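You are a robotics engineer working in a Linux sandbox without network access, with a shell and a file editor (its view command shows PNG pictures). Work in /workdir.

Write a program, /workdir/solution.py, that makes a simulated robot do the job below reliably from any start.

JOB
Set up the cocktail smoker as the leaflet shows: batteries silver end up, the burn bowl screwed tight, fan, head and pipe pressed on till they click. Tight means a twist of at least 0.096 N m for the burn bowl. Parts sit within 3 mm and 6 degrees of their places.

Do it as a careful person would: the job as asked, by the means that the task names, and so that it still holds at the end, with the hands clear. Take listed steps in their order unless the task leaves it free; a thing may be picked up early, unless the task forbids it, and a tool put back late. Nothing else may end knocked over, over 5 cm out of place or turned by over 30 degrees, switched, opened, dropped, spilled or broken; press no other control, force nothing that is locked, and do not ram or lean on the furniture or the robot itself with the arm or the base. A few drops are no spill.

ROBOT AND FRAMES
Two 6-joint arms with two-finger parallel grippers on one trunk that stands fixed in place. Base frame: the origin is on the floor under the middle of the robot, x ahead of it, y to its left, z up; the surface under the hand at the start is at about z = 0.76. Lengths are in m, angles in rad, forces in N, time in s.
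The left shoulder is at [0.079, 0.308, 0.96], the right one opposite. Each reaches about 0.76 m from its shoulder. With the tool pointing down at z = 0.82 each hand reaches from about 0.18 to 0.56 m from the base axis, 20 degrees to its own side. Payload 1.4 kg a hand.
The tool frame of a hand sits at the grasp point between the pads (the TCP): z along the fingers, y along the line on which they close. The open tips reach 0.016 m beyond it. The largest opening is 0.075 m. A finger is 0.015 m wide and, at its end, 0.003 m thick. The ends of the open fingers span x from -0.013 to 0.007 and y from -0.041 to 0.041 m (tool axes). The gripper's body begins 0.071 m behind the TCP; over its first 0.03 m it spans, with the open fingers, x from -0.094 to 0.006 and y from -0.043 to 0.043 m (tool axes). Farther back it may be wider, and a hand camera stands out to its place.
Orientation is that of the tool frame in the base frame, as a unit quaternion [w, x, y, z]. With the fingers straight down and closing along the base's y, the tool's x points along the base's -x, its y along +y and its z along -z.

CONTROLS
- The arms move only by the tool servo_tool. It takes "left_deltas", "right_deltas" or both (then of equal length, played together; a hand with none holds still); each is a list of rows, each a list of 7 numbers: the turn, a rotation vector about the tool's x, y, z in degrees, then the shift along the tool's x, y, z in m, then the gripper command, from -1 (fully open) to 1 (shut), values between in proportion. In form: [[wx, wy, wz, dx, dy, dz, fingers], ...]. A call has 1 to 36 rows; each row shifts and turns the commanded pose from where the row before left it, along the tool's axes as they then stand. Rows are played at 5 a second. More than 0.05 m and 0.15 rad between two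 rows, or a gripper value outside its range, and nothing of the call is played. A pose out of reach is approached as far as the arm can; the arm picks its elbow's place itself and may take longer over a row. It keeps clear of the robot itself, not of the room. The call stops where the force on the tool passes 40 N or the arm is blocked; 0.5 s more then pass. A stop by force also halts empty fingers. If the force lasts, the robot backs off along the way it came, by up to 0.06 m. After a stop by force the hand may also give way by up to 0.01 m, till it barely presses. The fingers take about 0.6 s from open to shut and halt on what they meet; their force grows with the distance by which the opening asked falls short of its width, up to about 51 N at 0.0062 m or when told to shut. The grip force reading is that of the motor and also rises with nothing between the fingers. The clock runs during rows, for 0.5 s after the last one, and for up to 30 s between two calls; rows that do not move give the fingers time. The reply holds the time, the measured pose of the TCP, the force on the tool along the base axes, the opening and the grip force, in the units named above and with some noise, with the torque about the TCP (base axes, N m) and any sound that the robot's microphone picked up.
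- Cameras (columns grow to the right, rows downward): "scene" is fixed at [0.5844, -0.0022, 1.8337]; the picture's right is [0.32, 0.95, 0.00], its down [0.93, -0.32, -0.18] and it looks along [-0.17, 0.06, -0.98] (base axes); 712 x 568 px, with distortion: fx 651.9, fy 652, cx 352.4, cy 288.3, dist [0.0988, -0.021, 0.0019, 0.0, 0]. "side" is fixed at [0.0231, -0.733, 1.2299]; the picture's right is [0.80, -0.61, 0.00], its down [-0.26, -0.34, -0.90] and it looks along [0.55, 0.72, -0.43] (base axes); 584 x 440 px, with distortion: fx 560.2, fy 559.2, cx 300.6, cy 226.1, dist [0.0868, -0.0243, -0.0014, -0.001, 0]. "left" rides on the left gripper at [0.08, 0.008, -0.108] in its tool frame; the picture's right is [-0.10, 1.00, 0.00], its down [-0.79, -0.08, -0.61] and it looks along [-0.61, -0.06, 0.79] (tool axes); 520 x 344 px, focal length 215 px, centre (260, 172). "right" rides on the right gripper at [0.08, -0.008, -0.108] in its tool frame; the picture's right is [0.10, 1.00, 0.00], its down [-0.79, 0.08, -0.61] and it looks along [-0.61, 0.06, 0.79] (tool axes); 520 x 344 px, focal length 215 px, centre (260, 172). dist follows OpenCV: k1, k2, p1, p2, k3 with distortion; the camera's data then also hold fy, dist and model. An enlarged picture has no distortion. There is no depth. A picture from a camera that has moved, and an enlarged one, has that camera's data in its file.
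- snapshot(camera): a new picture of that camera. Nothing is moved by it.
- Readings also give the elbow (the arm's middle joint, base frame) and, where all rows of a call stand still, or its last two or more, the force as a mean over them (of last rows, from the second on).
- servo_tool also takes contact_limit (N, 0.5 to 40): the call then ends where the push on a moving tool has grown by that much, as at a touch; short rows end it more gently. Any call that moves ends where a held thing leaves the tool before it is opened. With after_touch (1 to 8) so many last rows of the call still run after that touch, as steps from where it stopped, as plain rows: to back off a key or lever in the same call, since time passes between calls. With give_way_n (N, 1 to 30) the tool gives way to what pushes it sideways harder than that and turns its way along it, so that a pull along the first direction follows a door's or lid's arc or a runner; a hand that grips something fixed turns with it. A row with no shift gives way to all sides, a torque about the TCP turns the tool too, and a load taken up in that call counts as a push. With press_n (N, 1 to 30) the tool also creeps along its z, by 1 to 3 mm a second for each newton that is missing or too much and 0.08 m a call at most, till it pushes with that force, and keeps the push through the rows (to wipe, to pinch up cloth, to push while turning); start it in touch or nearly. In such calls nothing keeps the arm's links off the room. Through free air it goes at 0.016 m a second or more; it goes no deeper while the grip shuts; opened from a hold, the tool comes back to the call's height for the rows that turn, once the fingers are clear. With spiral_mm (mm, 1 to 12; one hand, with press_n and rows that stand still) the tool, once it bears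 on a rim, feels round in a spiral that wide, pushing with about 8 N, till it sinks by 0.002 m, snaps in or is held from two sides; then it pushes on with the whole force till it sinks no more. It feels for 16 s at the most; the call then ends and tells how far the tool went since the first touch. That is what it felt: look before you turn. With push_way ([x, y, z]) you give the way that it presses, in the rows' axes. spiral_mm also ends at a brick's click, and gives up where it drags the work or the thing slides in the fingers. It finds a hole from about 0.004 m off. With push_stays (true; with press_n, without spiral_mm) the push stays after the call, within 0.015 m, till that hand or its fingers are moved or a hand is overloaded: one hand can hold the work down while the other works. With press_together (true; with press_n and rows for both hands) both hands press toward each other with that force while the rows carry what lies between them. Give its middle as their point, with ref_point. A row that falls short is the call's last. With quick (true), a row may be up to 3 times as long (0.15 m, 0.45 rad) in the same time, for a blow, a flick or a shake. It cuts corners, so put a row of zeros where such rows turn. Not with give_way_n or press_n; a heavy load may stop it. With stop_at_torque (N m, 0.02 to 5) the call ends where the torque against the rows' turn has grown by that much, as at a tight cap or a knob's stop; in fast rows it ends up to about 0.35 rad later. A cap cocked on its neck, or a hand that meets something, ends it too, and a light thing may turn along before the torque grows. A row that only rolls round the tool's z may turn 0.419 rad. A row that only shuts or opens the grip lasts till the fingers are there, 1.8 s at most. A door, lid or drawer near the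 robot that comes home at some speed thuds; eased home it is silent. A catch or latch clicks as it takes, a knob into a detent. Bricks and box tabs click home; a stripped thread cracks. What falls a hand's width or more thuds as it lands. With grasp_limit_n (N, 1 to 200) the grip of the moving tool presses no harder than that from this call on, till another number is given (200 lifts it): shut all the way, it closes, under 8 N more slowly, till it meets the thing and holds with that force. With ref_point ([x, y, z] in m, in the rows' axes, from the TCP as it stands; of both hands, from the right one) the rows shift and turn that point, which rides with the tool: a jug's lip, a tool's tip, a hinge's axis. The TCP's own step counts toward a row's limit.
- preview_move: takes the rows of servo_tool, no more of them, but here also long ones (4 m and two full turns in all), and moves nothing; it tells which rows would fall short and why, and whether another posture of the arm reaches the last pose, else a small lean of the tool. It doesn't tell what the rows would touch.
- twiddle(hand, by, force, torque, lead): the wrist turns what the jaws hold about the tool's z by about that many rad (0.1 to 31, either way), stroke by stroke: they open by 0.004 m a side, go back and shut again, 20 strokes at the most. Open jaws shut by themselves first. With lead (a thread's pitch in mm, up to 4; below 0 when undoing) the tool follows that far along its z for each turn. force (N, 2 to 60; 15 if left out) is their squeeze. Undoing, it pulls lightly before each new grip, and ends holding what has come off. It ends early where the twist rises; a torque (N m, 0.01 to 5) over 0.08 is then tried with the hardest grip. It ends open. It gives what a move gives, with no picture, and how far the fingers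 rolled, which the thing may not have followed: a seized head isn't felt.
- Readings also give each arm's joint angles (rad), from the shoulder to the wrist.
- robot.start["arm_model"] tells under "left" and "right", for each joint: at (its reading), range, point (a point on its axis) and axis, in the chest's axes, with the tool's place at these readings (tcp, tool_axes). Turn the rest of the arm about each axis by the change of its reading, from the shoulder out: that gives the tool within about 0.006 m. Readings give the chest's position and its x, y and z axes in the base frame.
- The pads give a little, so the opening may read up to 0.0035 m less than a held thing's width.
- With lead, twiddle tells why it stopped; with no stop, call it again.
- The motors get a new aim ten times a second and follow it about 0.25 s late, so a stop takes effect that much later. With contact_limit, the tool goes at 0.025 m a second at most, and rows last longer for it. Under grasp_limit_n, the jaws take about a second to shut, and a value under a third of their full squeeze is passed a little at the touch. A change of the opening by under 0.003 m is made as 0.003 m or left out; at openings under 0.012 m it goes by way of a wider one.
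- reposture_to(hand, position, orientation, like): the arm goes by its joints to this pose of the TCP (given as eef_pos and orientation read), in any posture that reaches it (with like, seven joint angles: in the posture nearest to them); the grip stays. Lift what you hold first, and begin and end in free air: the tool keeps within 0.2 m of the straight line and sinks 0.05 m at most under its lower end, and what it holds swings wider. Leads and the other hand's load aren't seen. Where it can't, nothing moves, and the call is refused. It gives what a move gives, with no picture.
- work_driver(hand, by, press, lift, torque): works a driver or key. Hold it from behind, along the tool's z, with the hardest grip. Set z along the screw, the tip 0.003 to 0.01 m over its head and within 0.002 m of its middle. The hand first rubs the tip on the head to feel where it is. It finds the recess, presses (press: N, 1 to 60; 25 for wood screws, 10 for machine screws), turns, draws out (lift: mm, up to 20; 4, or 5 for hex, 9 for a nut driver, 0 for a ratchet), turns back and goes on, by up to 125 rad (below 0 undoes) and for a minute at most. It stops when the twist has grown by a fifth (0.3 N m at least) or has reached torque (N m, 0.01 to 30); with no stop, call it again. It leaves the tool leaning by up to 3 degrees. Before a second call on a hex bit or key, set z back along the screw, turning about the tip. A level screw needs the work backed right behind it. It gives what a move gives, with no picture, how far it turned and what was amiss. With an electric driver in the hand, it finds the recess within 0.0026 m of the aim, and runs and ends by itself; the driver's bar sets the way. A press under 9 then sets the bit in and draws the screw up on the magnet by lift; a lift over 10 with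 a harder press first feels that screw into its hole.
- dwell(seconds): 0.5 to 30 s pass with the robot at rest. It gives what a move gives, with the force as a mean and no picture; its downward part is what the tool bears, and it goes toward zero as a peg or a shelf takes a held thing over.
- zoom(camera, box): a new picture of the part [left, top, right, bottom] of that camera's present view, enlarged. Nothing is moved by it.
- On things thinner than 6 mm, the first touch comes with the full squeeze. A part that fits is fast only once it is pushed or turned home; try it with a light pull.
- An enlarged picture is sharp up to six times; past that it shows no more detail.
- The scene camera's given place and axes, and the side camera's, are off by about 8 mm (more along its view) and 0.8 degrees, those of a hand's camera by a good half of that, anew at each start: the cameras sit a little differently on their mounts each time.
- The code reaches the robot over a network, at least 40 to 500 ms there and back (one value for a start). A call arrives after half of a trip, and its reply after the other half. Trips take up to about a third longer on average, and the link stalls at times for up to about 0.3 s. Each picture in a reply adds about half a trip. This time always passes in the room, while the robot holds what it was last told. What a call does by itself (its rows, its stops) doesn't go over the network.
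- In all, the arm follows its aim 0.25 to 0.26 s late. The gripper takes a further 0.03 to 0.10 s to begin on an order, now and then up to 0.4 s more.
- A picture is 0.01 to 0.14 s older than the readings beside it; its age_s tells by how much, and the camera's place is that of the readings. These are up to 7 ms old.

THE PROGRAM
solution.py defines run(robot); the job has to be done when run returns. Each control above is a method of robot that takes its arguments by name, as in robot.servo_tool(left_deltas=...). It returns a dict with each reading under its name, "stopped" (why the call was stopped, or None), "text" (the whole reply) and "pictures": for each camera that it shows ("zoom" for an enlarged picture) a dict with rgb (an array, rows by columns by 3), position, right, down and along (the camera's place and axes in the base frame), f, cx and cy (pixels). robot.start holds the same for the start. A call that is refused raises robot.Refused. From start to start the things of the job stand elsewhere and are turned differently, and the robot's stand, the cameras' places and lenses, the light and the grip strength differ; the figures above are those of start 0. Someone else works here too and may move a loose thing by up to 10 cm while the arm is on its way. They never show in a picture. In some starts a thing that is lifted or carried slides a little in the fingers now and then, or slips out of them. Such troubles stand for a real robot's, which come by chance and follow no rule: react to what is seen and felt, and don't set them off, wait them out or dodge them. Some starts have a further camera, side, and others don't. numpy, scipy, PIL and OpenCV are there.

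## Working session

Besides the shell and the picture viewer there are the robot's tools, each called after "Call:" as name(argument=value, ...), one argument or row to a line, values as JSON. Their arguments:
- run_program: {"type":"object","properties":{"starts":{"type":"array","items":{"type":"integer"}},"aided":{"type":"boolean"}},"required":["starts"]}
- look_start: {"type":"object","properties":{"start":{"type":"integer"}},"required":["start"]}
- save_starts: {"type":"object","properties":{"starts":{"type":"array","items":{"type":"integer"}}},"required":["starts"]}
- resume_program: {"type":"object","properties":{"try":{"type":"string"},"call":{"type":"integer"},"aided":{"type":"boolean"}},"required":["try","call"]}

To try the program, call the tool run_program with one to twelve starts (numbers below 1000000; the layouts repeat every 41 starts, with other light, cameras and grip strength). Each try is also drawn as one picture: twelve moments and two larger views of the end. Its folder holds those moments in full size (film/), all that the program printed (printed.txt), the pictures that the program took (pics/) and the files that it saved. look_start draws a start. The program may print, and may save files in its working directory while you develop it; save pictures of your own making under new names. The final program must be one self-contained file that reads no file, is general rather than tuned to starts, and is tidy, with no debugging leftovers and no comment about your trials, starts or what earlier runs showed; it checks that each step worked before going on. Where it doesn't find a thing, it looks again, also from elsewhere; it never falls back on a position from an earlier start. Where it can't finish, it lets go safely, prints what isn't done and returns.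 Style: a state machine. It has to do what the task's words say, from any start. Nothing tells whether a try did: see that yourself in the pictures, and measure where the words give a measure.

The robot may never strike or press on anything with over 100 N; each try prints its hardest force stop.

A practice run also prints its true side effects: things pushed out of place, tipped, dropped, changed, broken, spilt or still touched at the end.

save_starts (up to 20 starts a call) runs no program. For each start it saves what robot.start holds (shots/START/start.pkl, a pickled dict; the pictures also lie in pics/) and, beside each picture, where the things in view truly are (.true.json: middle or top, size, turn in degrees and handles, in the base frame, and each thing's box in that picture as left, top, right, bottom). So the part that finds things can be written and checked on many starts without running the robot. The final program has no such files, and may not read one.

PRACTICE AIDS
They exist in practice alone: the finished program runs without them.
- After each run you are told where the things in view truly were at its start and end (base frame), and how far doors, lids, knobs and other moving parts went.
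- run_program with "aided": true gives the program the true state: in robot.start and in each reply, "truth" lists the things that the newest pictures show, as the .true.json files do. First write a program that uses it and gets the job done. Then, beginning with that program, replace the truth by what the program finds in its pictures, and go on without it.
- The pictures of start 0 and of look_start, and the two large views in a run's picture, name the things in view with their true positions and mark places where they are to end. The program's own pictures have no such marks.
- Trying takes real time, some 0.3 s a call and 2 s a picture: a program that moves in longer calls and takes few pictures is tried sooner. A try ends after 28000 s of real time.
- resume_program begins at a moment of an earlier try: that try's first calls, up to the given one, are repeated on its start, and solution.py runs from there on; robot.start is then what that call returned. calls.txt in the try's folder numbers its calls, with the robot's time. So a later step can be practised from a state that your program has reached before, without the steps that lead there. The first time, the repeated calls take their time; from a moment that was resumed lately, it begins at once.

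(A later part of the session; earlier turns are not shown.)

```bash
cd /workdir && sed -n 620,1180p solution.py
```

```text
        s.solid(block)
    return s


def lying(radius, length, taper=0.0):
    return shift(0, 0, radius) @ pose(ry(np.pi / 2 - taper)) @ shift(0, 0, -length / 2)


def capsized(height):
    return shift(0, 0, height) @ pose(ry(np.pi))


UPRIGHT = np.eye(4)
SHAPES = {"board": Shape.joined([(board_shape(), UPRIGHT), (works_shape(), UPRIGHT)]), "rack": rack_shape(),
          "stand": stand_shape(), "first battery": battery_shape(), "second battery": battery_shape(),
          "pellet": pellet_shape(), "fan": fan_shape(), "head": head_shape(), "bowl": bowl_shape(), "pipe": pipe_shape(),
          "glass": glass_shape(), "ice": ice_shape(), "mould": mould_shape(), "dome": dome_shape(),
          "leaflet": leaflet_shape(), "fixtures": fixtures_shape()}
HEADED_BOARD = Shape.joined([(SHAPES["board"], UPRIGHT), (SHAPES["head"], shift(UNIT_X, 0, UNIT_TOP))])
HOLDERS = {"rack": {"first battery": shift(-52, 0, RACK_TOP), "second battery": shift(0, 0, RACK_TOP),
                    "pellet": shift(52, 0, RACK_TOP)},
           "stand": {"pipe": shift(0, 0, RACK_TOP + 1.3)}, "mould": {"ice": shift(0, 0, 3)}}
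TUMBLED = {"first battery": [lying(7.1, 50)], "second battery": [lying(7.1, 50)], "pellet": [lying(7.55, 30)],
           "fan": [capsized(13.8), lying(16, 13)], "bowl": [capsized(26.1), lying(13.45, 26)],
           "glass": [lying(27.2, 64, 0.058)],
           "pipe": [shift(0, 40 * way, TUBE) @ pose(rx(way * np.pi / 2)) for way in (1, -1)]}


# ---------------------------------------------------------------- fitting edge models to pictures

Trace = namedtuple("Trace", "pixels normals slopes tints scale")
Fit = namedtuple("Fit", "pose cov support count misfit")


def camera_pose(picture):
    u, _, vt = np.linalg.svd(np.c_[picture["right"], picture["down"], picture["along"]])
    return pose(u @ vt, picture["position"])


class View:
    """A picture without distortion, the pose of its camera, and the shapes known to block it."""

    def __init__(self, picture, camera):
        self.rgb = picture["rgb"].astype(np.float32)
        self.f, self.centre = picture["f"], np.array([picture["cx"], picture["cy"]]) - 0.5
        self.size = np.array(self.rgb.shape[1::-1])
        self.camera, self.blockers, self.maps = camera, [], {}

    @property
    def eye(self):
        return self.camera[:3, 3]

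    def matte(self):
        """The same view with all brightness evened out, in which a glossy thing shows by its colour."""
        view, level = copy(self), np.log(self.rgb + 25)
        view.rgb, view.maps = 110 * np.exp(2 * (level - level.mean(2, keepdims=True))) - 25, {}
        return view

    def project(self, points):
        c = apply(inv(self.camera), points)
        return self.centre + self.f * c[..., :2] / np.maximum(c[..., 2:], 1e-3)

    def ray(self, pixel):
        return unit(self.camera[:3, :3] @ [*(pixel - self.centre) / self.f, 1])

    def inside(self, pixels, border=2):
        return ((pixels >= border) & (pixels <= self.size - 1 - border)).all(-1)

    def colours(self, pixels):
        flat = np.asarray(pixels, np.float32).reshape(len(pixels), -1, 2)
        got = cv2.remap(self.rgb, flat, None, cv2.INTER_LINEAR, borderMode=cv2.BORDER_REPLICATE)
        return got.reshape(*np.shape(pixels)[:-1], 3)

    def trace(self, shape, T, border=2, blocked=True):
        """Pixels and picture normals of the shape's visible edges, and how a twist of T shifts them."""
        points, normals, shows, tints = shape.outline(apply(inv(T), self.eye))
        C = inv(self.camera) @ T
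        c = apply(C, points)
        pixels = self.centre + self.f * c[:, :2] / np.maximum(c[:, 2:], 1e-3)
        shows &= (c[:, 2] > 0.02) & self.inside(pixels, border)
        for blocker, B in self.blockers if blocked else ():
            if blocker not in shape.members:
                shows[shows] = ~blocker.hides(apply(inv(B), self.eye), apply(inv(B) @ T, points[shows]), 0.3 * MM)
        points, normals, scale = points[shows], normals[shows], self.f / c[shows, 2]
        across = (normals @ C[:3, :3].T)[:, :2]
        slopes = np.c_[np.cross(points, normals), normals] * (scale / np.linalg.norm(across, axis=1))[:, None]
        return Trace(pixels[shows], unit(across), slopes, tints[shows], scale)

    def share(self, shape, T):
        """How much of the shape's outline is in the picture and not blocked."""
        return len(self.trace(shape, T).pixels) / (1 + len(self.trace(shape, T, -1000, blocked=False).pixels))

    def edges_near(self, trace, reach):
        """For each traced point, the offsets along its normal of the four best colour steps, and their weights."""
        steps = np.arange(-reach - 3, reach + 4)
        along = np.c_[-trace.normals[:, 1], trace.normals[:, 0]]
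        line = trace.pixels[:, None] + steps[:, None] * trace.normals[:, None]
        colour = np.mean([self.colours(line + k * along[:, None]) for k in (-2, -1, 0, 1, 2)], 0)
        slope = ndimage.gaussian_filter1d(colour, 1.0, 1, order=1)
        contrast = slope / (ndimage.gaussian_filter1d(colour, 2.0, 1) + 25)
        size, weight = np.linalg.norm(slope, axis=2), np.linalg.norm(contrast, axis=2)
        weight = weight ** 2 / (weight ** 2 + 0.04 ** 2) * (0.5 + 0.5 * weight / (weight + 0.15))
        weight *= np.where(dots(contrast, trace.tints[:, None]) > 0, 0.15, 1.0)
        a, b, c = size[:, 2:-4], size[:, 3:-3], size[:, 4:-2]
        weight = np.where((b > a) & (b >= c) & self.inside(line[:, 3:-3]), weight[:, 3:-3], 0)
        offset = steps[3:-3] + np.clip(0.5 * (a - c) / np.minimum(a - 2 * b + c, -1e-6), -0.5, 0.5)
        best = np.argsort(-weight, 1)[:, :4]
        return np.take_along_axis(offset, best, 1), np.take_along_axis(weight, best, 1)

    def responses(self, tint, shrink):
        """How well each place of the shrunk picture suits an edge of this tint, for each of 16 directions."""
        if (tint, shrink) not in self.maps:
            small = cv2.resize(self.rgb, None, fx=1 / shrink, fy=1 / shrink, interpolation=cv2.INTER_AREA)
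            small = np.log(cv2.GaussianBlur(small, (0, 0), 0.7) + 25)
            gx, gy = (cv2.Sobel(small, cv2.CV_32F, *d) / 8 for d in ((1, 0), (0, 1)))
            if any(tint):
                gx, gy = (-(g @ np.float32(unit(tint)))[..., None] for g in (gx, gy))
            total = (gx ** 2 + gy ** 2).sum(2)
            strength, maps = np.sqrt(total) / (np.sqrt(total) + 0.04), []
            for a in np.arange(16) * np.pi / 8:
                g = np.float32(np.cos(a)) * gx + np.float32(np.sin(a)) * gy
                power = ((np.maximum(g, 0) if any(tint) else g) ** 2).sum(2)
                fit = cv2.dilate((power / (total + 1e-9)) ** 3 * strength, np.ones((3, 3), np.uint8))
                maps.append(np.uint8(255 * cv2.GaussianBlur(fit, (0, 0), 1.0)))
            self.maps[tint, shrink] = np.array(maps)
        return self.maps[tint, shrink]


def sweep(view, shape, poses, reach, grain, best=4, grounded=None):
    """The best few distinct poses among those given, each slid by up to reach across the picture in steps of grain.

    They swing round the camera; or, given a function that sets a pose on its ground or refuses it, they slide level.
    """
    found, level = [], grounded is not None
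    if not poses:
        return found
    scale = view.f / max(np.median([apply(inv(view.camera), T[:3, 3])[2] for T in poses]), 0.05)
    shrink = max(int(round(grain * scale)), 1)
    n = int(reach * scale / shrink) + 1
    for T in poses:
        trace = view.trace(shape, T, -n * shrink, blocked=len(poses) < 30)
        if len(trace.pixels) < 12:
            continue
        cells = np.round((trace.pixels + 0.5) / shrink - 0.5).astype(int)
        bins = np.round(np.arctan2(trace.normals[:, 1], trace.normals[:, 0]) * 8 / np.pi).astype(int) % 16
        score = np.zeros((2 * n + 1, 2 * n + 1), np.int32)
        for (u, v), b, tint in zip(cells.tolist(), bins, trace.tints.tolist()):
            top, left = max(n - v, 0), max(n - u, 0)
            part = view.responses(tuple(tint), shrink)[b, v - n + top:max(v + n + 1, 0), u - n + left:max(u + n + 1, 0)]
            score[top:top + part.shape[0], left:left + part.shape[1]] += part
        middle = apply(T, shape.middle)
        pixel = view.project(middle) if level else trace.pixels.mean(0)
        for _ in range(2):
            v, u = np.unravel_index(score.argmax(), score.shape)
            ray = view.ray(pixel + shrink * np.array([u - n, v - n]))
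            if not level:
                found.append((score[v, u] / len(bins), turned(T, rot(np.cross(view.ray(pixel), ray)), view.eye)))
            elif ray[2] < -0.05:
                found.append((score[v, u] / len(bins), moved(T, view.eye + ray * (middle - view.eye)[2] / ray[2] - middle)))
            score[max(v - 4, 0):v + 5, max(u - 4, 0):u + 5] = 0
    tried, kept = [], []
    for _, T in sorted(found, key=lambda x: -x[0]):
        if len(kept) < best and all(gap(T, K)[0] > 3 * grain or gap(T, K)[1] > 0.2 for K in tried):
            S = grounded(T) if level else T
            if S is not None:
                tried.append(T)
                kept.append(S)
    return kept


def refine(views, shape, T, cov, reach, prior=None, rounds=3):
    """Pulls the pose T onto the edges in the views, within reach, under a prior pose of covariance cov."""
    prior, stiffness = T if prior is None else prior, np.linalg.inv(cov)
    for k in range(rounds):
        found = []
        for view in views:
            trace = view.trace(shape, T)
            if len(trace.pixels):
                span = max(reach * np.median(trace.scale) / 2 ** k, 3.0)
                offset, weight = view.edges_near(trace, int(min(span * 1.3, 45)) + 1)
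                found.append((trace.slopes, offset, weight, np.full((len(offset), 1), span / 2)))
        if sum(len(f[0]) for f in found) < 12:
            return Fit(T, cov, 0.0, 0, 0.0)
        slopes, offsets, weights, widths = map(np.concatenate, zip(*found))
        drift, x = untwist(inv(prior) @ T), np.zeros(6)
        for step in range(12):
            width = np.maximum(widths * 0.85 ** step, 0.8)
            likely = weights * np.exp(-0.5 * ((offsets - (slopes @ x)[:, None]) / width) ** 2)
            share = likely / (likely.sum(1, keepdims=True) + 0.08) / (2 * width) ** 2
            info = slopes.T @ (slopes * share.sum(1, keepdims=True))
            x = np.linalg.solve(info + stiffness, slopes.T @ (share * offsets).sum(1) - stiffness @ drift)
        T = T @ twist(x)
    support = (np.minimum(weights * 2, 1) * np.exp(-0.5 * ((offsets - (slopes @ x)[:, None]) / 1.2) ** 2)).max(1)
    drift = untwist(inv(prior) @ T)
    return Fit(T, np.linalg.inv(info + stiffness), support.mean(), len(support), np.sqrt(drift @ stiffness @ drift))


def best_fit(fits):
    return max(fits, key=lambda fit: fit.support, default=Fit(np.eye(4), np.eye(6), 0.0, 0, 0.0))


def mosaic(tiles):
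    """One picture from enlarged parts of the same camera's view."""
    f = np.mean([tile["f"] for tile in tiles])
    spans = np.array([[(np.array(corner) - [t["cx"], t["cy"]]) * f / t["f"] for corner in ((0, 0), t["rgb"].shape[1::-1])]
                      for t in tiles])
    centre = -spans[:, 0].min(0)
    size = tuple(int(v) for v in spans[:, 1].max(0) + centre)
    rgb = np.zeros((size[1], size[0], 3), np.uint8)
    for tile, span in zip(tiles, spans):
        k = f / tile["f"]
        warp = np.c_[k * np.eye(2), span[0] + centre + (k - 1) / 2]
        cv2.warpAffine(tile["rgb"], warp, size, rgb, cv2.INTER_LINEAR, cv2.BORDER_TRANSPARENT)
    return {"rgb": rgb, "f": f, "cx": centre[0], "cy": centre[1]}


# ---------------------------------------------------------------- one arm

STIFFNESS = np.array([80.0, 80.0, 80.0, 14.0, 10.0, 10.0])
FRICTION = np.array([5.0, 14.0, 6.5, 4.0, 5.5, 4.5]) * 1e-3
OPEN = 75.0
PAD, TIP = np.array([[-2, 0, 8], [5.5, 0, 16]]) * MM
EASING = (1, 1, 0.6, 0.4, 0.28, 0.18, 0.11, 0.06, 0.03, 0, 0)


class Slipped(Exception):
    """A held part has left the fingers."""


class Blocked(Exception):
    """An arm has met something on its way."""


class Link:
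    """The robot, its latest readings, what it has heard, and its arms."""

    def __init__(self, robot):
        self.robot, self.readings, self.heard = robot, robot.start, ""
        self.arms = {hand: Arm(self, hand) for hand in SIDE}


class Eye:
    """One of the robot's cameras."""

    def __init__(self, link, name):
        self.link, self.name = link, name
        picture = link.robot.start["pictures"][name]
        self.mount, self.frame = camera_pose(picture), np.array(picture["rgb"].shape[1::-1])
        self.f, self.centre = picture["f"], np.array([picture["cx"], picture["cy"]])

    @property
    def camera(self):
        return self.mount

    def picture(self, box=None):
        if box is None:
            return self.link.robot.snapshot(camera=self.name)["pictures"][self.name]
        return self.link.robot.zoom(camera=self.name, box=[float(v) for v in box])["pictures"]["zoom"]


class Arm(Eye):
    """One arm. Joint angles and poses are the true ones: the readings corrected by the calibration.

    A joint comes to rest short of its aim by its friction, and off it by its sag; aims allow for both.
    """

    def __init__(self, link, hand):
        super().__init__(link, hand)
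        self.hand = hand
        self.command, self.aimed, self.opening = self.read_pose(), ik(hand, self.read_pose()), OPEN
        self.offsets, self.sag, self.bare, self.way = np.zeros((4, 6))
        self.mount = self.given_mount = inv(self.read_pose()) @ self.mount
        self.load, self.hold, self.adrift = None, np.eye(4), False

    def read(self, name):
        return self.link.readings[f"{self.hand}_{name}"]

    def read_pose(self):
        w, x, y, z = self.read("orientation")
        return pose(Rotation.from_quat([x, y, z, w]).as_matrix(), self.read("eef_pos"))

    @property
    def joints(self):
        return ik(self.hand, self.read_pose()) + self.offsets

    @property
    def tool(self):
        return fk(self.hand, self.joints)

    @property
    def camera(self):
        return self.tool @ self.mount

    @property
    def width(self):
        return self.read("grip_width") / MM

    def slack(self, q):
        """How far the joints are from their nearest limit, in rad; a third of one before the mast, or 0.08 m of reach, is one."""
        read = q - self.offsets
        spare = (UPPER + FORE) * (1 - np.cos(np.maximum(np.minimum(q, read)[..., 2] - FORE_BEND, 0) / 2))
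        return np.minimum(np.minimum(read - Q_MIN, (Q_MAX - read) * [3, 1, 1, 1, 1, 1]).min(-1), spare / 0.08)

    def aim(self, q):
        """The aim at which the joints rest at q."""
        return q - self.offsets + self.sag + self.way * FRICTION

    def give(self, q, push, point=PAD):
        """How far the aim has to lie beyond the joints q for a point of the tool to exert the force push."""
        lever = fk(self.hand, q)[:3, :3] @ point
        return jacobian(self.hand, q).T @ np.r_[push, np.cross(lever, push)] / STIFFNESS

    def play(self, aims, **options):
        """Sends joint aims as rows, rounded as the robot takes them. Tells whether all of them were played."""
        commands, rows = [self.command], []
        for aim in aims:
            start, end = commands[-1], fk(self.hand, np.clip(aim, Q_MIN + 0.02, Q_MAX - 0.01))
            far, turn = gap(start, end)
            count = int(max(far / 0.045, turn / 0.14)) + 1
            for k in range(count):
                step = untwist(inv(commands[-1]) @ between(start, end, (k + 1) / count))
                turn, slide = np.round(np.degrees(step[:3]), 2), np.round(step[3:], 4)
                rows.append([*turn.tolist(), *slide.tolist(), float(1 - 2 * self.opening / OPEN)])
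                commands.append(commands[-1] @ pose(rot(np.radians(turn)), slide))
        for first in range(0, len(rows), 36):
            reply = self.link.robot.servo_tool(**{self.hand + "_deltas": rows[first:first + 36]}, **options)
            self.link.readings = reply
            self.link.heard += " ".join(line for line in reply["text"].splitlines() if line.startswith("heard"))
            short = re.search(r"out of reach.*?row (\d+)", reply["text"])
            if reply["stopped"]:
                for arm in self.link.arms.values():
                    arm.halt(arm.read_pose(), False)
                if self.load and "left the tool" in reply["stopped"]:
                    raise Slipped
                return False
            if short:
                last, missed = commands[first + int(short[1]) - 1:][:2]
                self.halt(last if gap(last, missed)[0] < 0.008 else self.read_pose(), True)
                return False
        self.command, self.aimed = commands[-1], aims[-1]
        return True

    def halt(self, command, adrift):
        """Takes note of the pose that is commanded after a call has ended early; a stop holds both arms where they are."""
        self.command, self.aimed, self.way, self.adrift = command, ik(self.hand, command), np.zeros(6), adrift

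    def anchor(self):
        """If the commanded pose has become unsure, it follows from the readings after a free move."""
        if self.adrift:
            self.aimed, self.adrift = self.aim(self.joints), False
            self.command = fk(self.hand, self.aimed)

    def follow(self, path, pace=1.0, force=0.0, **options):
        """Goes through the joint angles in path, easing in and out; pace 1 is 0.15 m or 0.5 rad a second."""
        path = np.array(path)
        tools = [fk(self.hand, q) for q in path]
        steps = [max(gap(a, b)[0] / 0.03, gap(a, b)[1] / 0.1, 1e-6) / pace for a, b in zip(tools, tools[1:])]
        length = np.r_[0, np.cumsum(steps)]
        count = int(length[-1]) + 3
        done = np.cumsum(np.minimum(np.minimum(np.arange(count) + 1, count - np.arange(count)), 2.5))
        points = np.array([np.interp(np.r_[0, done] / done[-1] * length[-1], length, joint) for joint in path.T]).T
        aims, turning = [], points[0].copy()
        for q in points[1:]:
            goes = np.abs(q - turning) > 0.001
            self.way = np.where(goes, np.sign(q - turning), self.way)
            turning = np.where(goes, q, turning)
            aims.append(self.aim(q) + self.give(q, -force * UP))
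        return self.play(aims + aims[-1:], **options)

    def line(self, start, end):
        far, turn = gap(start, end)
        return [ik(self.hand, between(start, end, part)) for part in np.linspace(0, 1, int(max(far / 0.01, turn / 0.05)) + 2)]

    def glide(self, T, pace=1.0, **options):
        """Takes the tool to T in a straight line."""
        return self.follow(self.line(self.tool, T), pace, **options)

    def settle(self, T, point, within):
        """Brings a point of the tool to where T puts it, with every joint's friction taken up for going on down."""
        goal, sag = ik(self.hand, T), self.sag
        trend = ik(self.hand, moved(T, -0.01 * UP)) - goal
        self.way = np.where(np.abs(trend) > 0.002, np.sign(trend), np.where(self.way == 0, 1, self.way))
        back, miss = self.way * (2 * FRICTION + 0.006), np.inf
        for turn in range(5):
            self.play([self.aim(goal) - back * part for part in EASING])
            last, miss = miss, np.linalg.norm((apply(T, point) - apply(self.tool, point)) * [1, 1, 0.4])
            self.sag = self.sag + np.clip(goal - self.joints, -0.012, 0.012) * np.clip(miss / 0.004, 0.3, 0.9)
            if miss < within or turn > 1 and miss > max(0.003, 0.8 * last):
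                break
        if miss > 0.003:
            self.sag = sag
        return miss <= 0.003

    def lower(self, by, speed, force=0.0):
        """Goes straight down from where it is, at speed in m a second, and ends bearing down with force."""
        start, aim = self.tool, self.aimed - self.aim(self.joints)
        depths = np.linspace(0, by, int(by / speed / 0.2) + 2)[1:]
        steps = [(ik(self.hand, moved(start, -depth * UP)), 0.0) for depth in depths]
        steps += [(steps[-1][0], force * part) for part in (0.5, 1, 1, 1)]
        return self.play([aim + self.aim(q) + self.give(q, -load * UP) for q, load in steps])

    def weigh(self, T):
        """Allows for the weight of a load that has just been lifted to T."""
        if T[2, 3] - self.tool[2, 3] > 0.003:
            self.sag = self.sag + 0.8 * np.clip(ik(self.hand, T) - self.joints, -0.04, 0.04) * [0, 1, 1, 1, 1, 0]

    def unload(self):
        """Takes the load to be borne elsewhere, and aims at where the arm is, so that it won't spring when it lets go."""
        self.load, self.sag, self.way = None, self.bare, np.zeros(6)
        self.aimed = self.aim(self.joints)

    def grip(self, opening, force=200.0):
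        """Sets the fingers' opening in millimetres, with no more squeeze than force."""
        self.opening = float(np.clip(opening, 0, OPEN))
        return self.play([self.aimed] * 3, grasp_limit_n=float(force))


# ---------------------------------------------------------------- keeping clear

FAR = 0.06
DETOURS = ((0, 0, 0), (0.04, 0, 0), (0.08, 0, 0), (0.08, 0.05, 0), (0.02, 0, 0.08), (0.12, 0.03, 0),
           (0.02, 0.14, 0), (0.12, 0.09, 0), (0.08, 0.03, 0.1), (0.17, 0.07, 0),
           (0.22, 0.12, 0))    # up, toward the shoulder, to the arm's own side


def skin(block, step):
    """Points over the faces of a block that is given by its eight corners."""
    block = block.reshape(2, 2, 2, 3)
    sizes = [np.linalg.norm(np.diff(block, axis=k), axis=-1).max() for k in range(3)]
    grid = np.array(list(product(*[np.linspace(0, 1, int(size / step) + 2) for size in sizes])))
    grid = grid[((grid == 0) | (grid == 1)).any(1)]
    return np.einsum("ni,nj,nk,ijkd->nd", *np.stack([1 - grid, grid], -1).transpose(1, 0, 2), block)


@lru_cache(None)
def hand_skin(width):
    return np.vstack([skin(block, np.clip(4 - block[:, 2].max() / 6, 4, 14)) for block in hand_blocks(width)]) * MM


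def headroom(points, tools):
    """How far the points of a hand are from coming too near the table, at a tool pose or at each of several."""
    return (tools[..., 2, :3] @ points.T + tools[..., 2, 3:] - TABLE + np.clip(points[:, 2], -0.01, 0.012)).min(-1)


class Room:
    """Where the things stand, and ways for the hands among them."""

    def __init__(self, arms):
        self.arms, self.places = arms, {}

    def standing(self):
        return {name: (SHAPES[name], T) for name, T in {"fixtures": UPRIGHT, **self.places}.items()}

    def bodies(self, but=None):
        """Shapes and poses of the standing things, and of the hands and their loads save for the arm but."""
        found = self.standing()
        for arm in self.arms.values():
            if arm is not but:
                found[arm.hand] = hand_shape(round(max(arm.width, 0))), arm.tool
                if arm.load:
                    found[arm.load] = SHAPES[arm.load], arm.tool @ arm.hold
        return found

    def ground(self, point):
        """Height of what lies under a point: one of the wooden plates, or the table."""
        for name, top in (("board", DECK), ("rack", RACK_TOP), ("stand", RACK_TOP)):
            if name in self.places and (np.abs(apply(inv(self.places[name]), point)[:2]) < SHAPES[name].box[1, :2]).all():
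                return TABLE + top * MM
        return TABLE

    @staticmethod
    def clearance(points, bodies):
        least = FAR
        for shape, T in bodies:
            least = shape.distance(apply(inv(T), points), least)
        return least

    def gauge(self, arm, width, ignore=()):
        """A function that tells how near this hand, at a tool pose, comes to anything; its tips may touch the table."""
        bodies, points = [body for name, body in self.bodies(arm).items() if name not in ignore], hand_skin(round(width))
        return lambda T: min(self.clearance(apply(T, points), bodies), headroom(points, T))

    def route(self, arm, goal, margin):
        """Joint angles from here to goal: the shortest way, or with a load the lowest, that keeps the margin.

        If none does, it is the clearest.
        """
        points = hand_skin(round(max(arm.width, 0) if arm.load else arm.opening))
        if arm.load:
            points = np.vstack([points, apply(arm.hold, SHAPES[arm.load].points)])
        bodies = list(self.bodies(arm).values())

        def room_at(T):
            return min(self.clearance(apply(T, points), bodies), apply(T, points)[:, 2].min() - TABLE)

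        def waypoint(q, lift, back, aside):
            T = fk(arm.hand, q)
            inward = (shoulder(arm.hand) - T[:3, 3]) * [1, 1, 0]
            inward = unit(inward) * np.clip(T[0, 3] - 0.33 if arm.load else np.linalg.norm(inward) - 0.24, 0, back)
            T = moved(T, inward + [0, aside * SIDE[arm.hand], max(min(end[2, 3] for end in ends) + lift - T[2, 3], 0)])
            return np.clip(ik(arm.hand, T), np.minimum(Q_MIN + arm.offsets + [0.1, 0.1, 0.5, 0.1, 0.1, 0.1], q),
                           np.maximum(Q_MAX + arm.offsets - 0.08, q))

        def way(detour, ramp):
            stops = [arm.joints, waypoint(arm.joints + ramp * (goal - arm.joints), *detour), waypoint(goal, *detour), goal]
            path = np.vstack([np.linspace(a, b, int(np.abs(b - a).max() / 0.04) + 2) for a, b in zip(stops, stops[1:])])
            return path, [fk(arm.hand, q) for q in path]

        ends = [fk(arm.hand, q) for q in (arm.joints, goal)]
        tight = [(T, min(room_at(T) - 0.002, 0.8 * room_at(T))) for T in ends]
        ways, spares = [way(*spec) for spec in product(DETOURS, (0.7, 0.35, 0) if arm.load else [0])], []
        if arm.load:
            ways.sort(key=lambda way: sum(gap(A, B)[0] * (B[2, 3] - TABLE) for A, B in zip(way[1], way[1][1:])))
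        for path, tools in ways:
            spares.append(min(room_at(T) - min(margin, *(room + 0.2 * gap(T, end)[0] for end, room in tight)) for T in tools))
            if spares[-1] >= 0:
                return path
        return ways[np.argmax(spares - np.linspace(0, 0.008, len(ways)))][0]

    def travel(self, arm, T, margin=0.03):
        if not arm.follow(self.route(arm, ik(arm.hand, T), margin), 0.8 if arm.load else 1.2):
            raise Blocked
        arm.anchor()

    def hover(self, arm, x, y, z, tilt):
        """Takes the hand to a place in the air on its own side, facing away from its shoulder."""
        spot = np.array([x, y * SIDE[arm.hand], z])
        T = pose(tool_axes(bearing(arm.hand, spot), tilt), spot)
        if gap(arm.tool, T)[0] > 0.02:
            self.travel(arm, T, 0.04)

    def park(self, arm):
        self.hover(arm, 0.2, 0.44, 1.08, 0.55)


# ---------------------------------------------------------------- seeing

Search = namedtuple("Search", "span step grain least")
SEARCHES = {"rack": Search(360, 8, 4, 0.55), "first battery": Search(1, 1, 1.2, 0.55),
            "second battery": Search(1, 1, 1.2, 0.55), "pellet": Search(1, 1, 1.2, 0.6), "stand": Search(360, 8, 4, 0.5),
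            "pipe": Search(360, 5, 2, 0.55), "head": Search(360, 12, 3, 0.55), "fan": Search(36, 12, 1.5, 0.6),
            "bowl": Search(1, 1, 1.5, 0.55), "mould": Search(1, 1, 2, 0.6), "ice": Search(1, 1, 1.5, 0.55),
            "dome": Search(1, 1, 3, 0.53), "glass": Search(1, 1, 2, 0.42)}
TURNS = {"fan": (-9, 0, 9, 18), "head": (-8, -4, 0, 4, 8), "pipe": (-6, -3, 0, 3, 6), "stand": (-6, -3, 0, 3, 6)}
LOOKOUTS = ((0.33, 0.3, 1.05, 0.4), (0.33, 0.14, 1.02, 0.2), (0.44, 0.36, 1.0, 0.5), (0.27, 0.32, 1.0, 0.1))
BOARD_VIEWS = ((10, 0, 0.16, 0.17), (25, 30, 0.12, 0.15), (20, -40, 0.12, 0.16), (30, 0, 0.08, 0.14),
               (0, 0, 0.22, 0.14), (5, 25, 0.2, 0.2), (35, -20, 0.1, 0.19))


def upright(T):
    return T[2, 2] > 0.7


def on_ground(T, height):
    return pose(rz(yaw_of(T)), [*T[:2, 3], height])


class Sight:
    """Takes pictures, finds the things in them, and calibrates the arms."""

    def __init__(self, link, room):
```

```bash
cd /workdir && sed -n 1180,1640p solution.py
```

```text
    def __init__(self, link, room):
        self.link, self.room = link, room
        self.scene, self.landmark = Eye(link, "scene"), SHAPES["board"]
        self.sightings, self.fingers, self.boards = [], {}, {}

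    def overview(self, eye, count):
        """A camera's whole view, put together from count by count enlarged parts."""
        boxes = [np.r_[np.maximum(eye.frame * at / count - 4, 0), np.minimum(eye.frame * (at + 1) / count + 4, eye.frame)]
                 for at in corners(range(count), range(count))]
        return View(mosaic([eye.picture(box) for box in boxes]), eye.camera)

    def look(self, eye, points=None, margin=0.0):
        """A view from a camera, enlarged on the points if there are any."""
        box = None
        if points is not None:
            c = apply(inv(eye.camera), points)
            depth = np.maximum(c[:, 2:], 0.03)
            pixels, pad = eye.centre + eye.f * c[:, :2] / depth, eye.f * margin / depth.min()
            low, high = np.clip([pixels.min(0) - pad, pixels.max(0) + pad], 0, eye.frame)
            half = eye.frame / 2 * np.clip(((high - low) / eye.frame).max(), 1 / 6, 1)
            middle = np.clip((low + high) / 2, half, eye.frame - half)
            box = np.r_[middle - half, middle + half]
        view = View(eye.picture(box), eye.camera)
        view.blockers = list(self.room.bodies().values())
        return view

    def prospect(self, arm, T, *hands):
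        """The view, without a picture, that a hand would have at the tool pose T, past these other hands."""
        view = View({"rgb": np.zeros((*arm.frame[::-1], 0)), "f": arm.f, "cx": arm.centre[0], "cy": arm.centre[1]},
                    T @ arm.mount)
        view.blockers = [*self.room.standing().values(), *hands]
        return view

    def overviews(self, first):
        """Views of the table, one after another: from the scene camera, then from the hands, first one first."""
        arms = sorted(self.room.arms.values(), key=lambda arm: arm is not first)
        for arm in arms:
            self.room.park(arm)
        yield self.overview(self.scene, 3)
        for lookout, arm in product(LOOKOUTS, arms):
            if not arm.load:
                arm.opening = OPEN
                self.room.hover(arm, *lookout)
                yield self.overview(arm, 3)

    def spot(self, view, shape, search, shunned):
        """Best fit of a shape that stands on the table or on a plate, clear of the other things and the shunned places."""
        reach = np.clip((view.eye[2] - TABLE) * (0.09 if search.span > 1 else 0.055), 0.03, 0.1)
        spots = corners(np.arange(0.26 + reach, 0.82, 2 * reach), np.arange(-0.55 + reach, 0.58, 2 * reach), [TABLE])
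        spots = spots[view.inside(view.project(spots), -0.1 * view.size.max())]
        poses = [pose(rz(a), p) for a in np.radians(np.arange(0, search.span, search.step)) for p in spots]
        view.blockers = others = list(self.room.bodies().values())

        def grounded(T):
            T = moved(T, (view.eye - T[:3, 3]) * (self.room.ground(T[:3, 3]) - TABLE) / (view.eye[2] - TABLE))
            free = (all(np.linalg.norm(T[:2, 3] - place[:2]) > max(0.7 * shape.box[1, 0], 0.02) for place in shunned)
                    and self.room.clearance(apply(T, shape.points), others) > -0.015
                    and self.room.clearance(apply(T, [shape.middle]), others) > 0)
            return T if free and view.share(shape, T) > 0.4 else None

        found = sweep(view, shape, poses, 1.45 * reach, search.grain * MM, best=8, grounded=grounded)
        fits = [refine([view], shape, T, spread((0.3, 0.3, 6), (6, 6, 2)), 0.006, rounds=4) for T in found]
        return best_fit([fit._replace(support=fit.support - 0.3 * (1 - view.share(shape, fit.pose)) ** 2) for fit in fits])

    def register(self, view):
        """Puts a view's camera right by the board, and places the board if it is missing. Tells whether it is seen."""
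        places, search = self.room.places, Search(360, 6, 5, 0.55)
        known = places.pop("board", None)
        B = self.spot(view, self.landmark, search, []).pose
        starts = [moved(B, (view.eye - B[:3, 3]) * part) for part in np.linspace(-0.045, 0.045, 7)]
        fit = best_fit([refine([view], self.landmark, T, spread(1, 15), 0.004, rounds=4) for T in starts])
        if fit.support > search.least:
            known = on_ground(fit.pose, TABLE) if known is None else known
            view.camera = known @ inv(fit.pose) @ view.camera
        if known is not None:
            places["board"] = known
        return fit.support > search.least

    def survey(self, view, layouts, shunned, margin):
        """Places the things of whichever layout fits a view from above best, if by more than the margin so far.

        Gives the margin by which their best fit has passed.
        """
        name, places = next(iter(layouts[0])), self.room.places
        found = {member: places.pop(member) for member in layouts[0] if member in places}
        view = view.matte() if name == "pipe" else view
        for layout in layouts:
            search = SEARCHES[name]
            if abs(layout[name][2, 2]) < 0.7 and search.span < 360:
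                search = search._replace(span=360, step=12, least=0.6)
            fit = self.spot(view, Shape.joined([(SHAPES[member], at) for member, at in layout.items()]), search, shunned)
            if fit.support - search.least > margin:
                T = on_ground(fit.pose, self.room.ground(fit.pose[:3, 3]))
                found, margin = {member: T @ at for member, at in layout.items()}, fit.support - search.least
        places.update(found)
        return margin

    def vantage(self, arm, target, tilt, swing, back, up):
        """Tool pose that lies back from and above the target, or None if the arm can't be there."""
        heading = bearing(arm.hand, target) + np.radians(swing) * np.array([0.6, 1])
        T = pose(tool_axes(heading[1], np.radians(tilt)), target + up * UP - back * rz(heading[0])[:, 0])
        free = arm.slack(ik(arm.hand, T)) > 0.12 and self.room.gauge(arm, OPEN)(T) > 0.035
        return T if free else None

    def post(self, arm, worker, tools, staying):
        """The tool pose from which a hand best sees the board and the load of the working hand at its tool poses.

        Poses near the present one are worth so much more as staying says. None if there is no room anywhere.
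        """
        shape, hand = SHAPES[worker.load], hand_shape(round(OPEN))
        target = apply(np.mean(tools, 0) @ worker.hold, shape.middle)
        across = unit(target - (tools[-1] @ worker.mount)[:3, 3])

        def worth(T):
            views = [self.prospect(arm, T, (hand, T), (hand_shape(round(worker.width)), tool)) for tool in tools]
            seen = sum(view.share(shape, tool @ worker.hold) for view, tool in zip(views, tools))
            ray = target - views[0].eye
            return (seen + views[-1].share(self.landmark, self.room.places["board"])
                    + np.linalg.norm(np.cross(across, unit(ray))) - 2 * np.linalg.norm(ray)
                    + staying * (gap(arm.tool, T)[0] < 0.001 + 0.05 * (staying < 0)))

        specs = product((25, 45), -SIDE[arm.hand] * np.array([-15, 0, 15, 30, 45]), (0.19, 0.24, 0.29), (0.07, 0.13))
        posts = [T for T in (arm.tool, *(self.vantage(arm, target, *spec) for spec in specs)) if T is not None
                 and self.room.clearance(apply(T, hand_skin(round(OPEN))), [(hand, tool) for tool in tools]) > 0.025]
        return max(posts, key=worth, default=None)

    def fit_board(self, arm, reach):
        """Fit of the board, within reach of its known place, as this hand's camera sees it."""
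        shape, B = self.landmark, self.room.places["board"]
        views = [self.look(arm)]
        rolls = np.radians(np.arange(-9, 10, 3)) if reach > 0.02 else [0.0]
        axis = unit(B[:3, 3] - views[0].eye)
        found = sweep(views[0], shape, [turned(B, rot(axis * a), B[:3, 3]) for a in rolls], reach, 2 * MM)
        B = best_fit([refine(views, shape, T, spread(4, 10), 0.008, rounds=4) for T in found] or
                     [Fit(B, None, 0, 0, 0)]).pose
        for xs, height in (((45, 120), 85), ((-115, -10), 25)):
            views.append(self.look(arm, apply(B, corners(xs, (-35, 35), (15, height)) * MM), 0.005))
        return refine(views, shape, B, spread(4, 10), 0.004)

    def locate(self, views, name, guesses, reach, slack, rests=False):
        """Fit of a thing that is within reach of one of the guessed poses, the first by preference.

        It may lean off that pose by about slack degrees. If it rests on something, it is about as high as guessed.
        A single view is searched at several depths.
        """
        shape, cov, fits = SHAPES[name], spread((slack, slack, 5), 4), []
        for T in guesses:
            middle, poses = apply(T, shape.middle), [T @ pose(rz(a)) for a in np.radians(TURNS.get(name, [0]))]
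            if rests and not upright(T):
                poses += [turned(T, rz(a), middle) for a in (-0.12, -0.06, 0.06, 0.12)]
            rays = [way * unit(views[0].eye - middle) for way in (1, -1) if len(views) == 1]
            poses += [moved(S, 0.8 * reach * ray * [1, 1, not rests]) for S, ray in product(poses, rays)]
            starts = [S for view in views
                      for S in sweep(view, shape, poses, reach, 0.8 * MM, 2 + len(rays), copy if rests else None)]
            fit = best_fit([refine(views, shape, S, cov, 0.002, rounds=4) for S in (T, *starts)])
            starts = [moved(fit.pose, 0.005 * ray) for ray in rays]
            fits.append(best_fit([fit] + [refine(views, shape, S, cov, 0.002, rounds=4) for S in starts]))
        most = max(fit.count for fit in fits) or 1
        return max(fits, key=lambda fit: fit.support * np.cbrt(fit.count / most) + 0.04 * (fit is fits[0]))

    def board_for(self, arm):
        """Where this hand's camera has the board, or None if it sees too little of it."""
        known = self.boards.get(arm)
        if known is None or max(gap(known[0], arm.camera)) > 0.0005:
            fits = (self.fit_board(arm, reach) for reach in (0.012, 0.11))
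            sound = (fit.pose for fit in fits if fit.support > 0.5 and np.sqrt(np.diag(fit.cov)[3:]).max() < MM)
            self.boards[arm] = arm.camera, next(sound, None)
        return self.boards[arm][1]

    def views_of(self, name, T, reach):
        """Close views of a thing near the pose T on the board, each camera put right by what it sees of the board."""
        views = []
        for arm in self.room.arms.values():
            if self.board_for(arm) is not None:
                change = self.room.places["board"] @ inv(self.board_for(arm))
                views.append(self.look(arm, apply(inv(change) @ T, SHAPES[name].points), reach))
                views[-1].camera = change @ arm.camera
        return views

    def fit_fingers(self, arm, views):
        """Finds the camera's mount from views of the fingers, taken at the present opening."""
        shape, prior = finger_shape(arm.width), inv(arm.given_mount)
        for view in views:
            view.camera, view.blockers = np.eye(4), []
        cov = adjoint(arm.given_mount) @ spread(0.6, (4, 4, 8)) @ adjoint(arm.given_mount).T
        poses = [moved(prior, depth * unit(prior[:3, 3])) for depth in np.linspace(-0.028, 0.028, 15)]
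        starts = [T for view in views for T in sweep(view, shape, poses, 0.018, 0.8 * MM)]
        fit = best_fit([refine(views, shape, T, cov, 0.003, prior, 4) for T in starts])
        if fit.support > 0.45:
            self.fingers[arm.hand] = fit.pose, fit.cov + spread(0.1, 0.2)
        else:
            self.fingers[arm.hand] = prior, cov
        return fit

    def calibrate(self, arm):
        """Views the board from several sides to find the arm's joint offsets. Tells whether enough views fitted."""
        finger_views, count = [], 0
        arm.opening = 44.0
        for spec in BOARD_VIEWS:
            T = self.vantage(arm, apply(self.room.places["board"], [-0.03 * SIDE[arm.hand], 0, 0.03]), *spec)
            if count == 5 or T is None:
                continue
            self.room.travel(arm, T, 0.04)
            fit = self.fit_board(arm, 0.07 if count == 0 else 0.035 if count == 1 else 0.015)
            finger_views.append(self.look(arm, apply(arm.tool, finger_shape(arm.width).points), 0.003))
            if fit.support > 0.6:
                count += 1
                self.sightings.append((arm, arm.joints - arm.offsets, inv(fit.pose) @ arm.camera))
                self.solve()
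        self.fit_fingers(arm, finger_views)
        self.solve()
        return count >= 3

    def calibrate_scene(self):
        view = self.look(self.scene, apply(self.room.places["board"], self.landmark.points), 0.06)
        self.register(view)
        self.scene.mount = view.camera

    def solve(self):
        """Joint offsets, camera mounts and board pose that explain all sightings of the board."""
        arms = list(self.room.arms.values())
        board = self.room.places["board"]
        priors = [self.fingers.get(arm.hand, (inv(arm.given_mount), spread(0.6, 4))) for arm in arms]
        weights = [np.linalg.cholesky(np.linalg.inv(cov)).T for _, cov in priors]

        def unpack(x):
            mounts = [inv(tool @ twist(m)) for (tool, _), m in zip(priors, x[15:].reshape(2, 6))]
            return board @ pose(rz(x[0]), [x[1], x[2], 0]), x[3:15].reshape(2, 6), mounts

        def misses(x):
            B, offsets, mounts = unpack(x)
            out = [x[:3] / [0.015, 0.015, 0.015], x[3:15] / 0.08, weights[0] @ x[15:21], weights[1] @ x[21:]]
            for arm, q, camera in self.sightings:
                k = arms.index(arm)
                miss = untwist(inv(fk(arm.hand, q + offsets[k]) @ mounts[k]) @ B @ camera)
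                out += [np.degrees(miss[:3]) / 0.2, miss[3:] / (0.7 * MM)]
            return np.concatenate(out)

        B, offsets, mounts = unpack(least_squares(misses, np.zeros(27), loss="soft_l1", f_scale=2, x_scale=0.01).x)
        for arm, offset, mount in zip(arms, offsets, mounts):
            arm.offsets, arm.mount = offset, mount
        change = B @ inv(board)
        self.room.places.update({name: change @ T for name, T in self.room.places.items()})


# ---------------------------------------------------------------- grips

@dataclass(frozen=True)
class Part:
    """How a part is held and where it goes; lengths in millimetres, forces in newtons."""
    base: str           # what it goes on
    seat: tuple         # where its foot is let go, in the axes of the base
    sink: float         # how far it goes down once it has met the base
    width: float        # between the pads
    tips: float         # height of the fingertips over its foot
    push: float = 0     # the most that it is pressed with while it is held
    slant: float = 0    # how much of that push goes along its x as well, so that it doesn't tip
    crown: tuple = ()   # where the fingertips can press on it
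    clicks: bool = False
    keyed: bool = False
    axis: float = 0     # where it is gripped along its x
    spare: float = 0    # how far from its foot it is picked up if it has tumbled
    squeeze: float = 35
    over: float = 22    # how high over the entry it is carried in
    fall: float = 0     # how far it sinks once it is let go
    play: float = 2.5   # how far aside it may end
    seek: float = 0.5   # how far aside it is tried if it keeps meeting the entry's edge


PARTS = {
    "first battery": Part("board", (CELL_X, CELL_Y, 43.7), 32.7, 14.2, 36, 28, crown=(0, 0, 50), spare=14),
    "second battery": Part("board", (CELL_X, -CELL_Y, 43.7), 32.7, 14.2, 36, 28, crown=(0, 0, 50), spare=14),
    "fan": Part("board", (MOTOR_X, 0, 82), 9.5, 32, 2, 28, crown=(0, 0, 13.8), clicks=True, spare=6, squeeze=45),
    "head": Part("board", (UNIT_X, 0, UNIT_TOP), 6, 18, 31.5, 24, crown=(-2, 0, LID), clicks=True, keyed=True,
                 axis=SOCKET_X, squeeze=60),
    "bowl": Part("head", (STUD_X, 0, LID), 8.8, 26.9, 12, spare=17),
    "pellet": Part("bowl", (0, 0, 12), 14, 15.1, 18, 4, crown=(0, 0, 29.7), spare=9, squeeze=20),
    "glass": Part("board", (RING_X, 0, DECK), 6.5, 57, 42, spare=42, squeeze=20),
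    "ice": Part("glass", (0, 0, 48.5), 0, 40, 11, squeeze=15, over=28, fall=39, play=8),
    "dome": Part("board", (RING_X, 0, DECK), 6.5, 24, 113.5, squeeze=45, over=75),
    "pipe": Part("head", (SOCKET_X - LEG_X, 0, LID + 0.5), 17.5, 9.9, 0, 32, 0.37, (41, 0, BAR_Z + TUBE), clicks=True,
                 keyed=True, squeeze=60, seek=1.4),
}
Plan = namedtuple("Plan", "cost arm pick put taker meeting grip", defaults=(np.inf, *[None] * 6))
HEADINGS = np.radians(np.arange(0, 360, 10))


def side_grip(point, R):
    """Tool pose with the axes R and a pad on each side of the upright through a point, the fingertips reaching down to it."""
    return pose(R, point - R[2] @ [8.5, 0, 8] * MM * UP - R @ PAD)


def bar_grip(along, lean, heading, tilt):
    """Tool pose, in the pipe's axes, across its bar: tilted along it and leaning about it.

    The pads have to keep off the bends, or their squeeze rolls the pipe into line with the fingers.
    """
    return pose(rx(lean) @ tool_axes(heading, tilt), np.array([along, 0, BAR_Z]) * MM) @ shift(8, 0, -5)


def fitting_grips(name):
    """Rows of grips, in the part's axes, that can put it in place, and what each row costs.

    The grips of one row differ only by a turn of a round part about its axis.
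    """
    part = PARTS[name]
    if name == "pipe":
        specs = corners((-27, 0, 27), np.radians(np.arange(-100, 101, 10)), (0, np.pi), np.radians(np.arange(-30, 46, 15)))
        along, lean, _, tilt = specs.T
        costs = 4 * np.abs(lean) + 10 * np.maximum(np.abs(lean) - 1.1, 0) + 6 * np.abs(tilt) + (27 - along) / 6
        return np.array([[bar_grip(*spec)] for spec in specs]), costs
    tilts, point = np.radians(np.arange(0, 66, 5)), np.array([part.axis, 0, part.tips]) * MM
    grips = np.array([[side_grip(point, tool_axes(heading, tilt)) for heading in HEADINGS] for tilt in tilts])
    return (grips.reshape(-1, 1, 4, 4), np.repeat(5 * tilts, len(HEADINGS))) if part.keyed else (grips, 5 * tilts)


def rescue_grips(name, P):
    """Grips, in the part's axes, that take it up from the tumbled pose P, and what each costs."""
    spots, specs = [((0, 0, PARTS[name].spare), P[:3, 2])], []
    if name == "pipe":
        spots = [((x, 0, BAR_Z), P[:3, 0]) for x in (-27, 0, 27)] + [((x, 0, 46), P[:3, 2]) for x in (LEG_X, -LEG_X)]
    for spot, axis in spots:
        point = apply(P, np.array(spot) * MM)
        point[2] = max(point[2] - 0.009, apply(P, SHAPES[name].points)[:, 2].min() + MM)
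        headings = HEADINGS if abs(axis[2]) > 0.7 else np.arctan2(axis[1], axis[0]) + np.array([0, np.pi])
        specs += product([point], headings, np.radians(np.arange(-20, 51, 5)))
    grips = np.array([side_grip(point, tool_axes(heading, tilt)) for point, heading, tilt in specs])
    return inv(P) @ grips, np.array([3 * abs(tilt) for _, _, tilt in specs])


def backed(T, by):
    """The tool pose drawn back upward, the pads staying in their planes."""
    return moved(T, by * unit(UP - T[2, 1] * T[:3, 1]))


def strain(arm, tools, lift=0.0, gauge=None):
    """How ill each of the tool poses suits the arm, given that it has to come down to them from lift above."""
    q = ik(arm.hand, tools)
    slack, above = arm.slack(q), arm.slack(ik(arm.hand, moved(tools, lift * UP)))
    cost = 12 * np.maximum(0.5 - slack, 0) + 12 * np.maximum(0.3 - above, 0)
    cost += 0.3 * q[..., 5] ** 2 + 2 * (q[..., 4] - np.pi / 2) ** 2
    cost[np.minimum(slack, above) < 0.08] = np.inf
    if gauge:
        room = np.array([min(gauge(backed(T, by)) for by in (0, 0.015)) for T in tools[cost < np.inf]])
        cramped = np.maximum(0.008 - room, 0) / 0.003 + (room < 0.001) * (15 - room / MM)
        cost[cost < np.inf] += np.where(room > -0.01, cramped, np.inf)
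    return cost


class Planner:
    """Chooses the arms and the grips that take a part from where it is to its goal."""

    def __init__(self, room, name, goal, failed):
        self.room, self.name, self.part, self.failed = room, name, PARTS[name], failed
        self.place, (self.grips, self.costs) = room.bodies()[name][1], fitting_grips(name)
        self.puts = {}
        for arm in room.arms.values():
            gauge = room.gauge(arm, self.part.width + 5, [*SIDE, name, *["glass"] * (name == "ice")])
            costs = strain(arm, goal @ self.grips, (self.part.sink + self.part.over) * MM, gauge)
            if name == "pipe":
                rolled = [turned(goal, rot(goal[:3, 0] * a), apply(goal, BAR_Z * MM * UP)) for a in (-0.12, 0.12)]
                costs = (costs + np.minimum(np.max([strain(arm, P @ self.grips, 0.02) for P in rolled], 0), 20)) / 2
                costs[self.grips[..., 0, 3] < 0.014] = np.inf
            self.puts[arm] = self.costs + costs.min(1), goal @ self.grips[range(len(costs)), costs.argmin(1)]

    def picking(self, arm, grips):
        """What it costs to pick the part up by each grip; those like one that has failed cost more."""
        tools = self.place @ grips
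        costs = strain(arm, tools, 0.05, self.room.gauge(arm, min(self.part.width + 14, OPEN), SIDE))
        for T in self.failed:
            costs += 3 * (np.abs((tools - T) * [1, 1, 1, 10]).max((-2, -1)) < 0.3)
        return costs

    def direct(self, arm):
        picks, (puts, tools) = self.picking(arm, self.grips), self.puts[arm]
        row = (picks.min(1) + puts).argmin()
        return Plan(picks[row].min() + puts[row], arm, self.place @ self.grips[row, picks[row].argmin()], tools[row])

    def lifts(self, arm):
        """The grips by which this arm might pick the part up without having to put it in place, and their costs."""
        grips, costs = (self.grips[:, 0], self.costs / 8) if upright(self.place) else rescue_grips(self.name, self.place)
        return grips, costs + self.picking(arm, grips)

    def shifted(self, arm):
        """The part is only picked up, to be put down where it can be gripped better."""
        grips, costs = self.lifts(arm)
        return Plan(costs.min() + 40, arm, self.place @ grips[costs.argmin()])

    def apart(self, *grips):
        """How far two hands are from each other while they hold the part by these grips; their bodies need twice the room."""
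        width = round(self.part.width + 14)
        points = hand_skin(width)
        return min(self.room.clearance(apply(one, some), [(hand_shape(width), other)]) / times
                   for one, other in permutations(grips) for some, times in ((points, 1), (points[points[:, 2] < -0.06], 2)))

    def relayed(self, giver, taker, puts, tools):
        """One hand picks the part up and passes it to the other, which turns it farther than one wrist can."""
        firsts, picks = ([inv(giver.hold)], np.zeros(1)) if giver.load else self.lifts(giver)
        chosen = [k for k in picks.argsort()[:60] if picks[k] < picks.min() + 15]
        rows = [(row, G) for row in puts.argsort() if puts[row] < puts.min() + 20 for G in self.grips[row, ::3]][:60]
        if not chosen or not rows:
            return Plan()
        turns = corners(*map(np.radians, (range(0, 360, 15), range(0, 121, 30), range(0, 360, 30))), (-0.06, 0, 0.06))
        middle = pose(p=-SHAPES[self.name].middle)
        meetings = np.array([pose(rz(a) @ ry(b) @ rz(c), [0.33, y, 0.96]) @ middle for a, b, c, y in turns])
        gives = np.array([picks[k] + strain(giver, meetings @ firsts[k]) + turns[:, 1] for k in chosen])
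        takes = np.array([puts[row] + np.maximum(*[strain(taker, meetings @ G @ shift(0, 0, z), 0.02) for z in (0, -60)])
                          for row, G in rows])
        totals = np.array([(give + takes).min(1) for give in gives])
        best = Plan()
        for a, b in zip(*np.unravel_index(totals.argsort(None), totals.shape)):
            if totals[a, b] >= best.cost:
                break
            first, (row, second) = firsts[chosen[a]], rows[b]
            room = self.apart(first, second)
            cost = totals[a, b] + max(0.02 - room, 0) / 0.003
            if room > 0.004 and cost < best.cost:
                best = Plan(cost, giver, self.place @ first, tools[row], taker, meetings[(gives[a] + takes[b]).argmin()], second)
        return best

    def swapped(self, giver, taker):
        """The free hand takes the part from the other: to put it in place, or else to hand it back in a better grip."""
        held, wanted = inv(giver.hold), self.grips[self.puts[giver][0].argmin(), 0]
        free = [self.apart(G, held) > 0.01 and self.apart(G, wanted) > 0.01 for G in self.grips[:, 0]]
        choices = self.puts[taker], (np.where(free, 15 + self.costs / 8, np.inf), [None] * len(free))
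        return min((self.relayed(giver, taker, *choice) for choice in choices), key=lambda plan: plan.cost)

    def best(self):
        arms = self.room.arms.values()
        plans = [self.direct(arm) for arm in arms] if upright(self.place) or self.name == "glass" else []
        if not upright(self.place) or self.name == "pipe":
            plans += [self.relayed(giver, taker, *self.puts[taker]) for giver, taker in permutations(arms)]
            plans += [self.shifted(arm) for arm in arms]
        return min(plans, key=lambda plan: plan.cost)


# ---------------------------------------------------------------- the job

TWIST = 0.16    # N m at which the bowl counts as tight, with room over the 0.096 that is asked for
HARDEST = 34    # N, short of the force that stops the arm


class State(Enum):
    CHOOSE = auto()
    FIND = auto()
    CALIBRATE = auto()
    APPROACH = auto()
    GRASP = auto()
    HAND_OVER = auto()
    CARRY = auto()
    ALIGN = auto()
    INSERT = auto()
    PRESS = auto()
    THREAD = auto()
    SCREW = auto()
    TIGHTEN = auto()
    RECENTRE = auto()
    RELEASE = auto()
    CHECK = auto()
    POKE = auto()
    LOST = auto()
```

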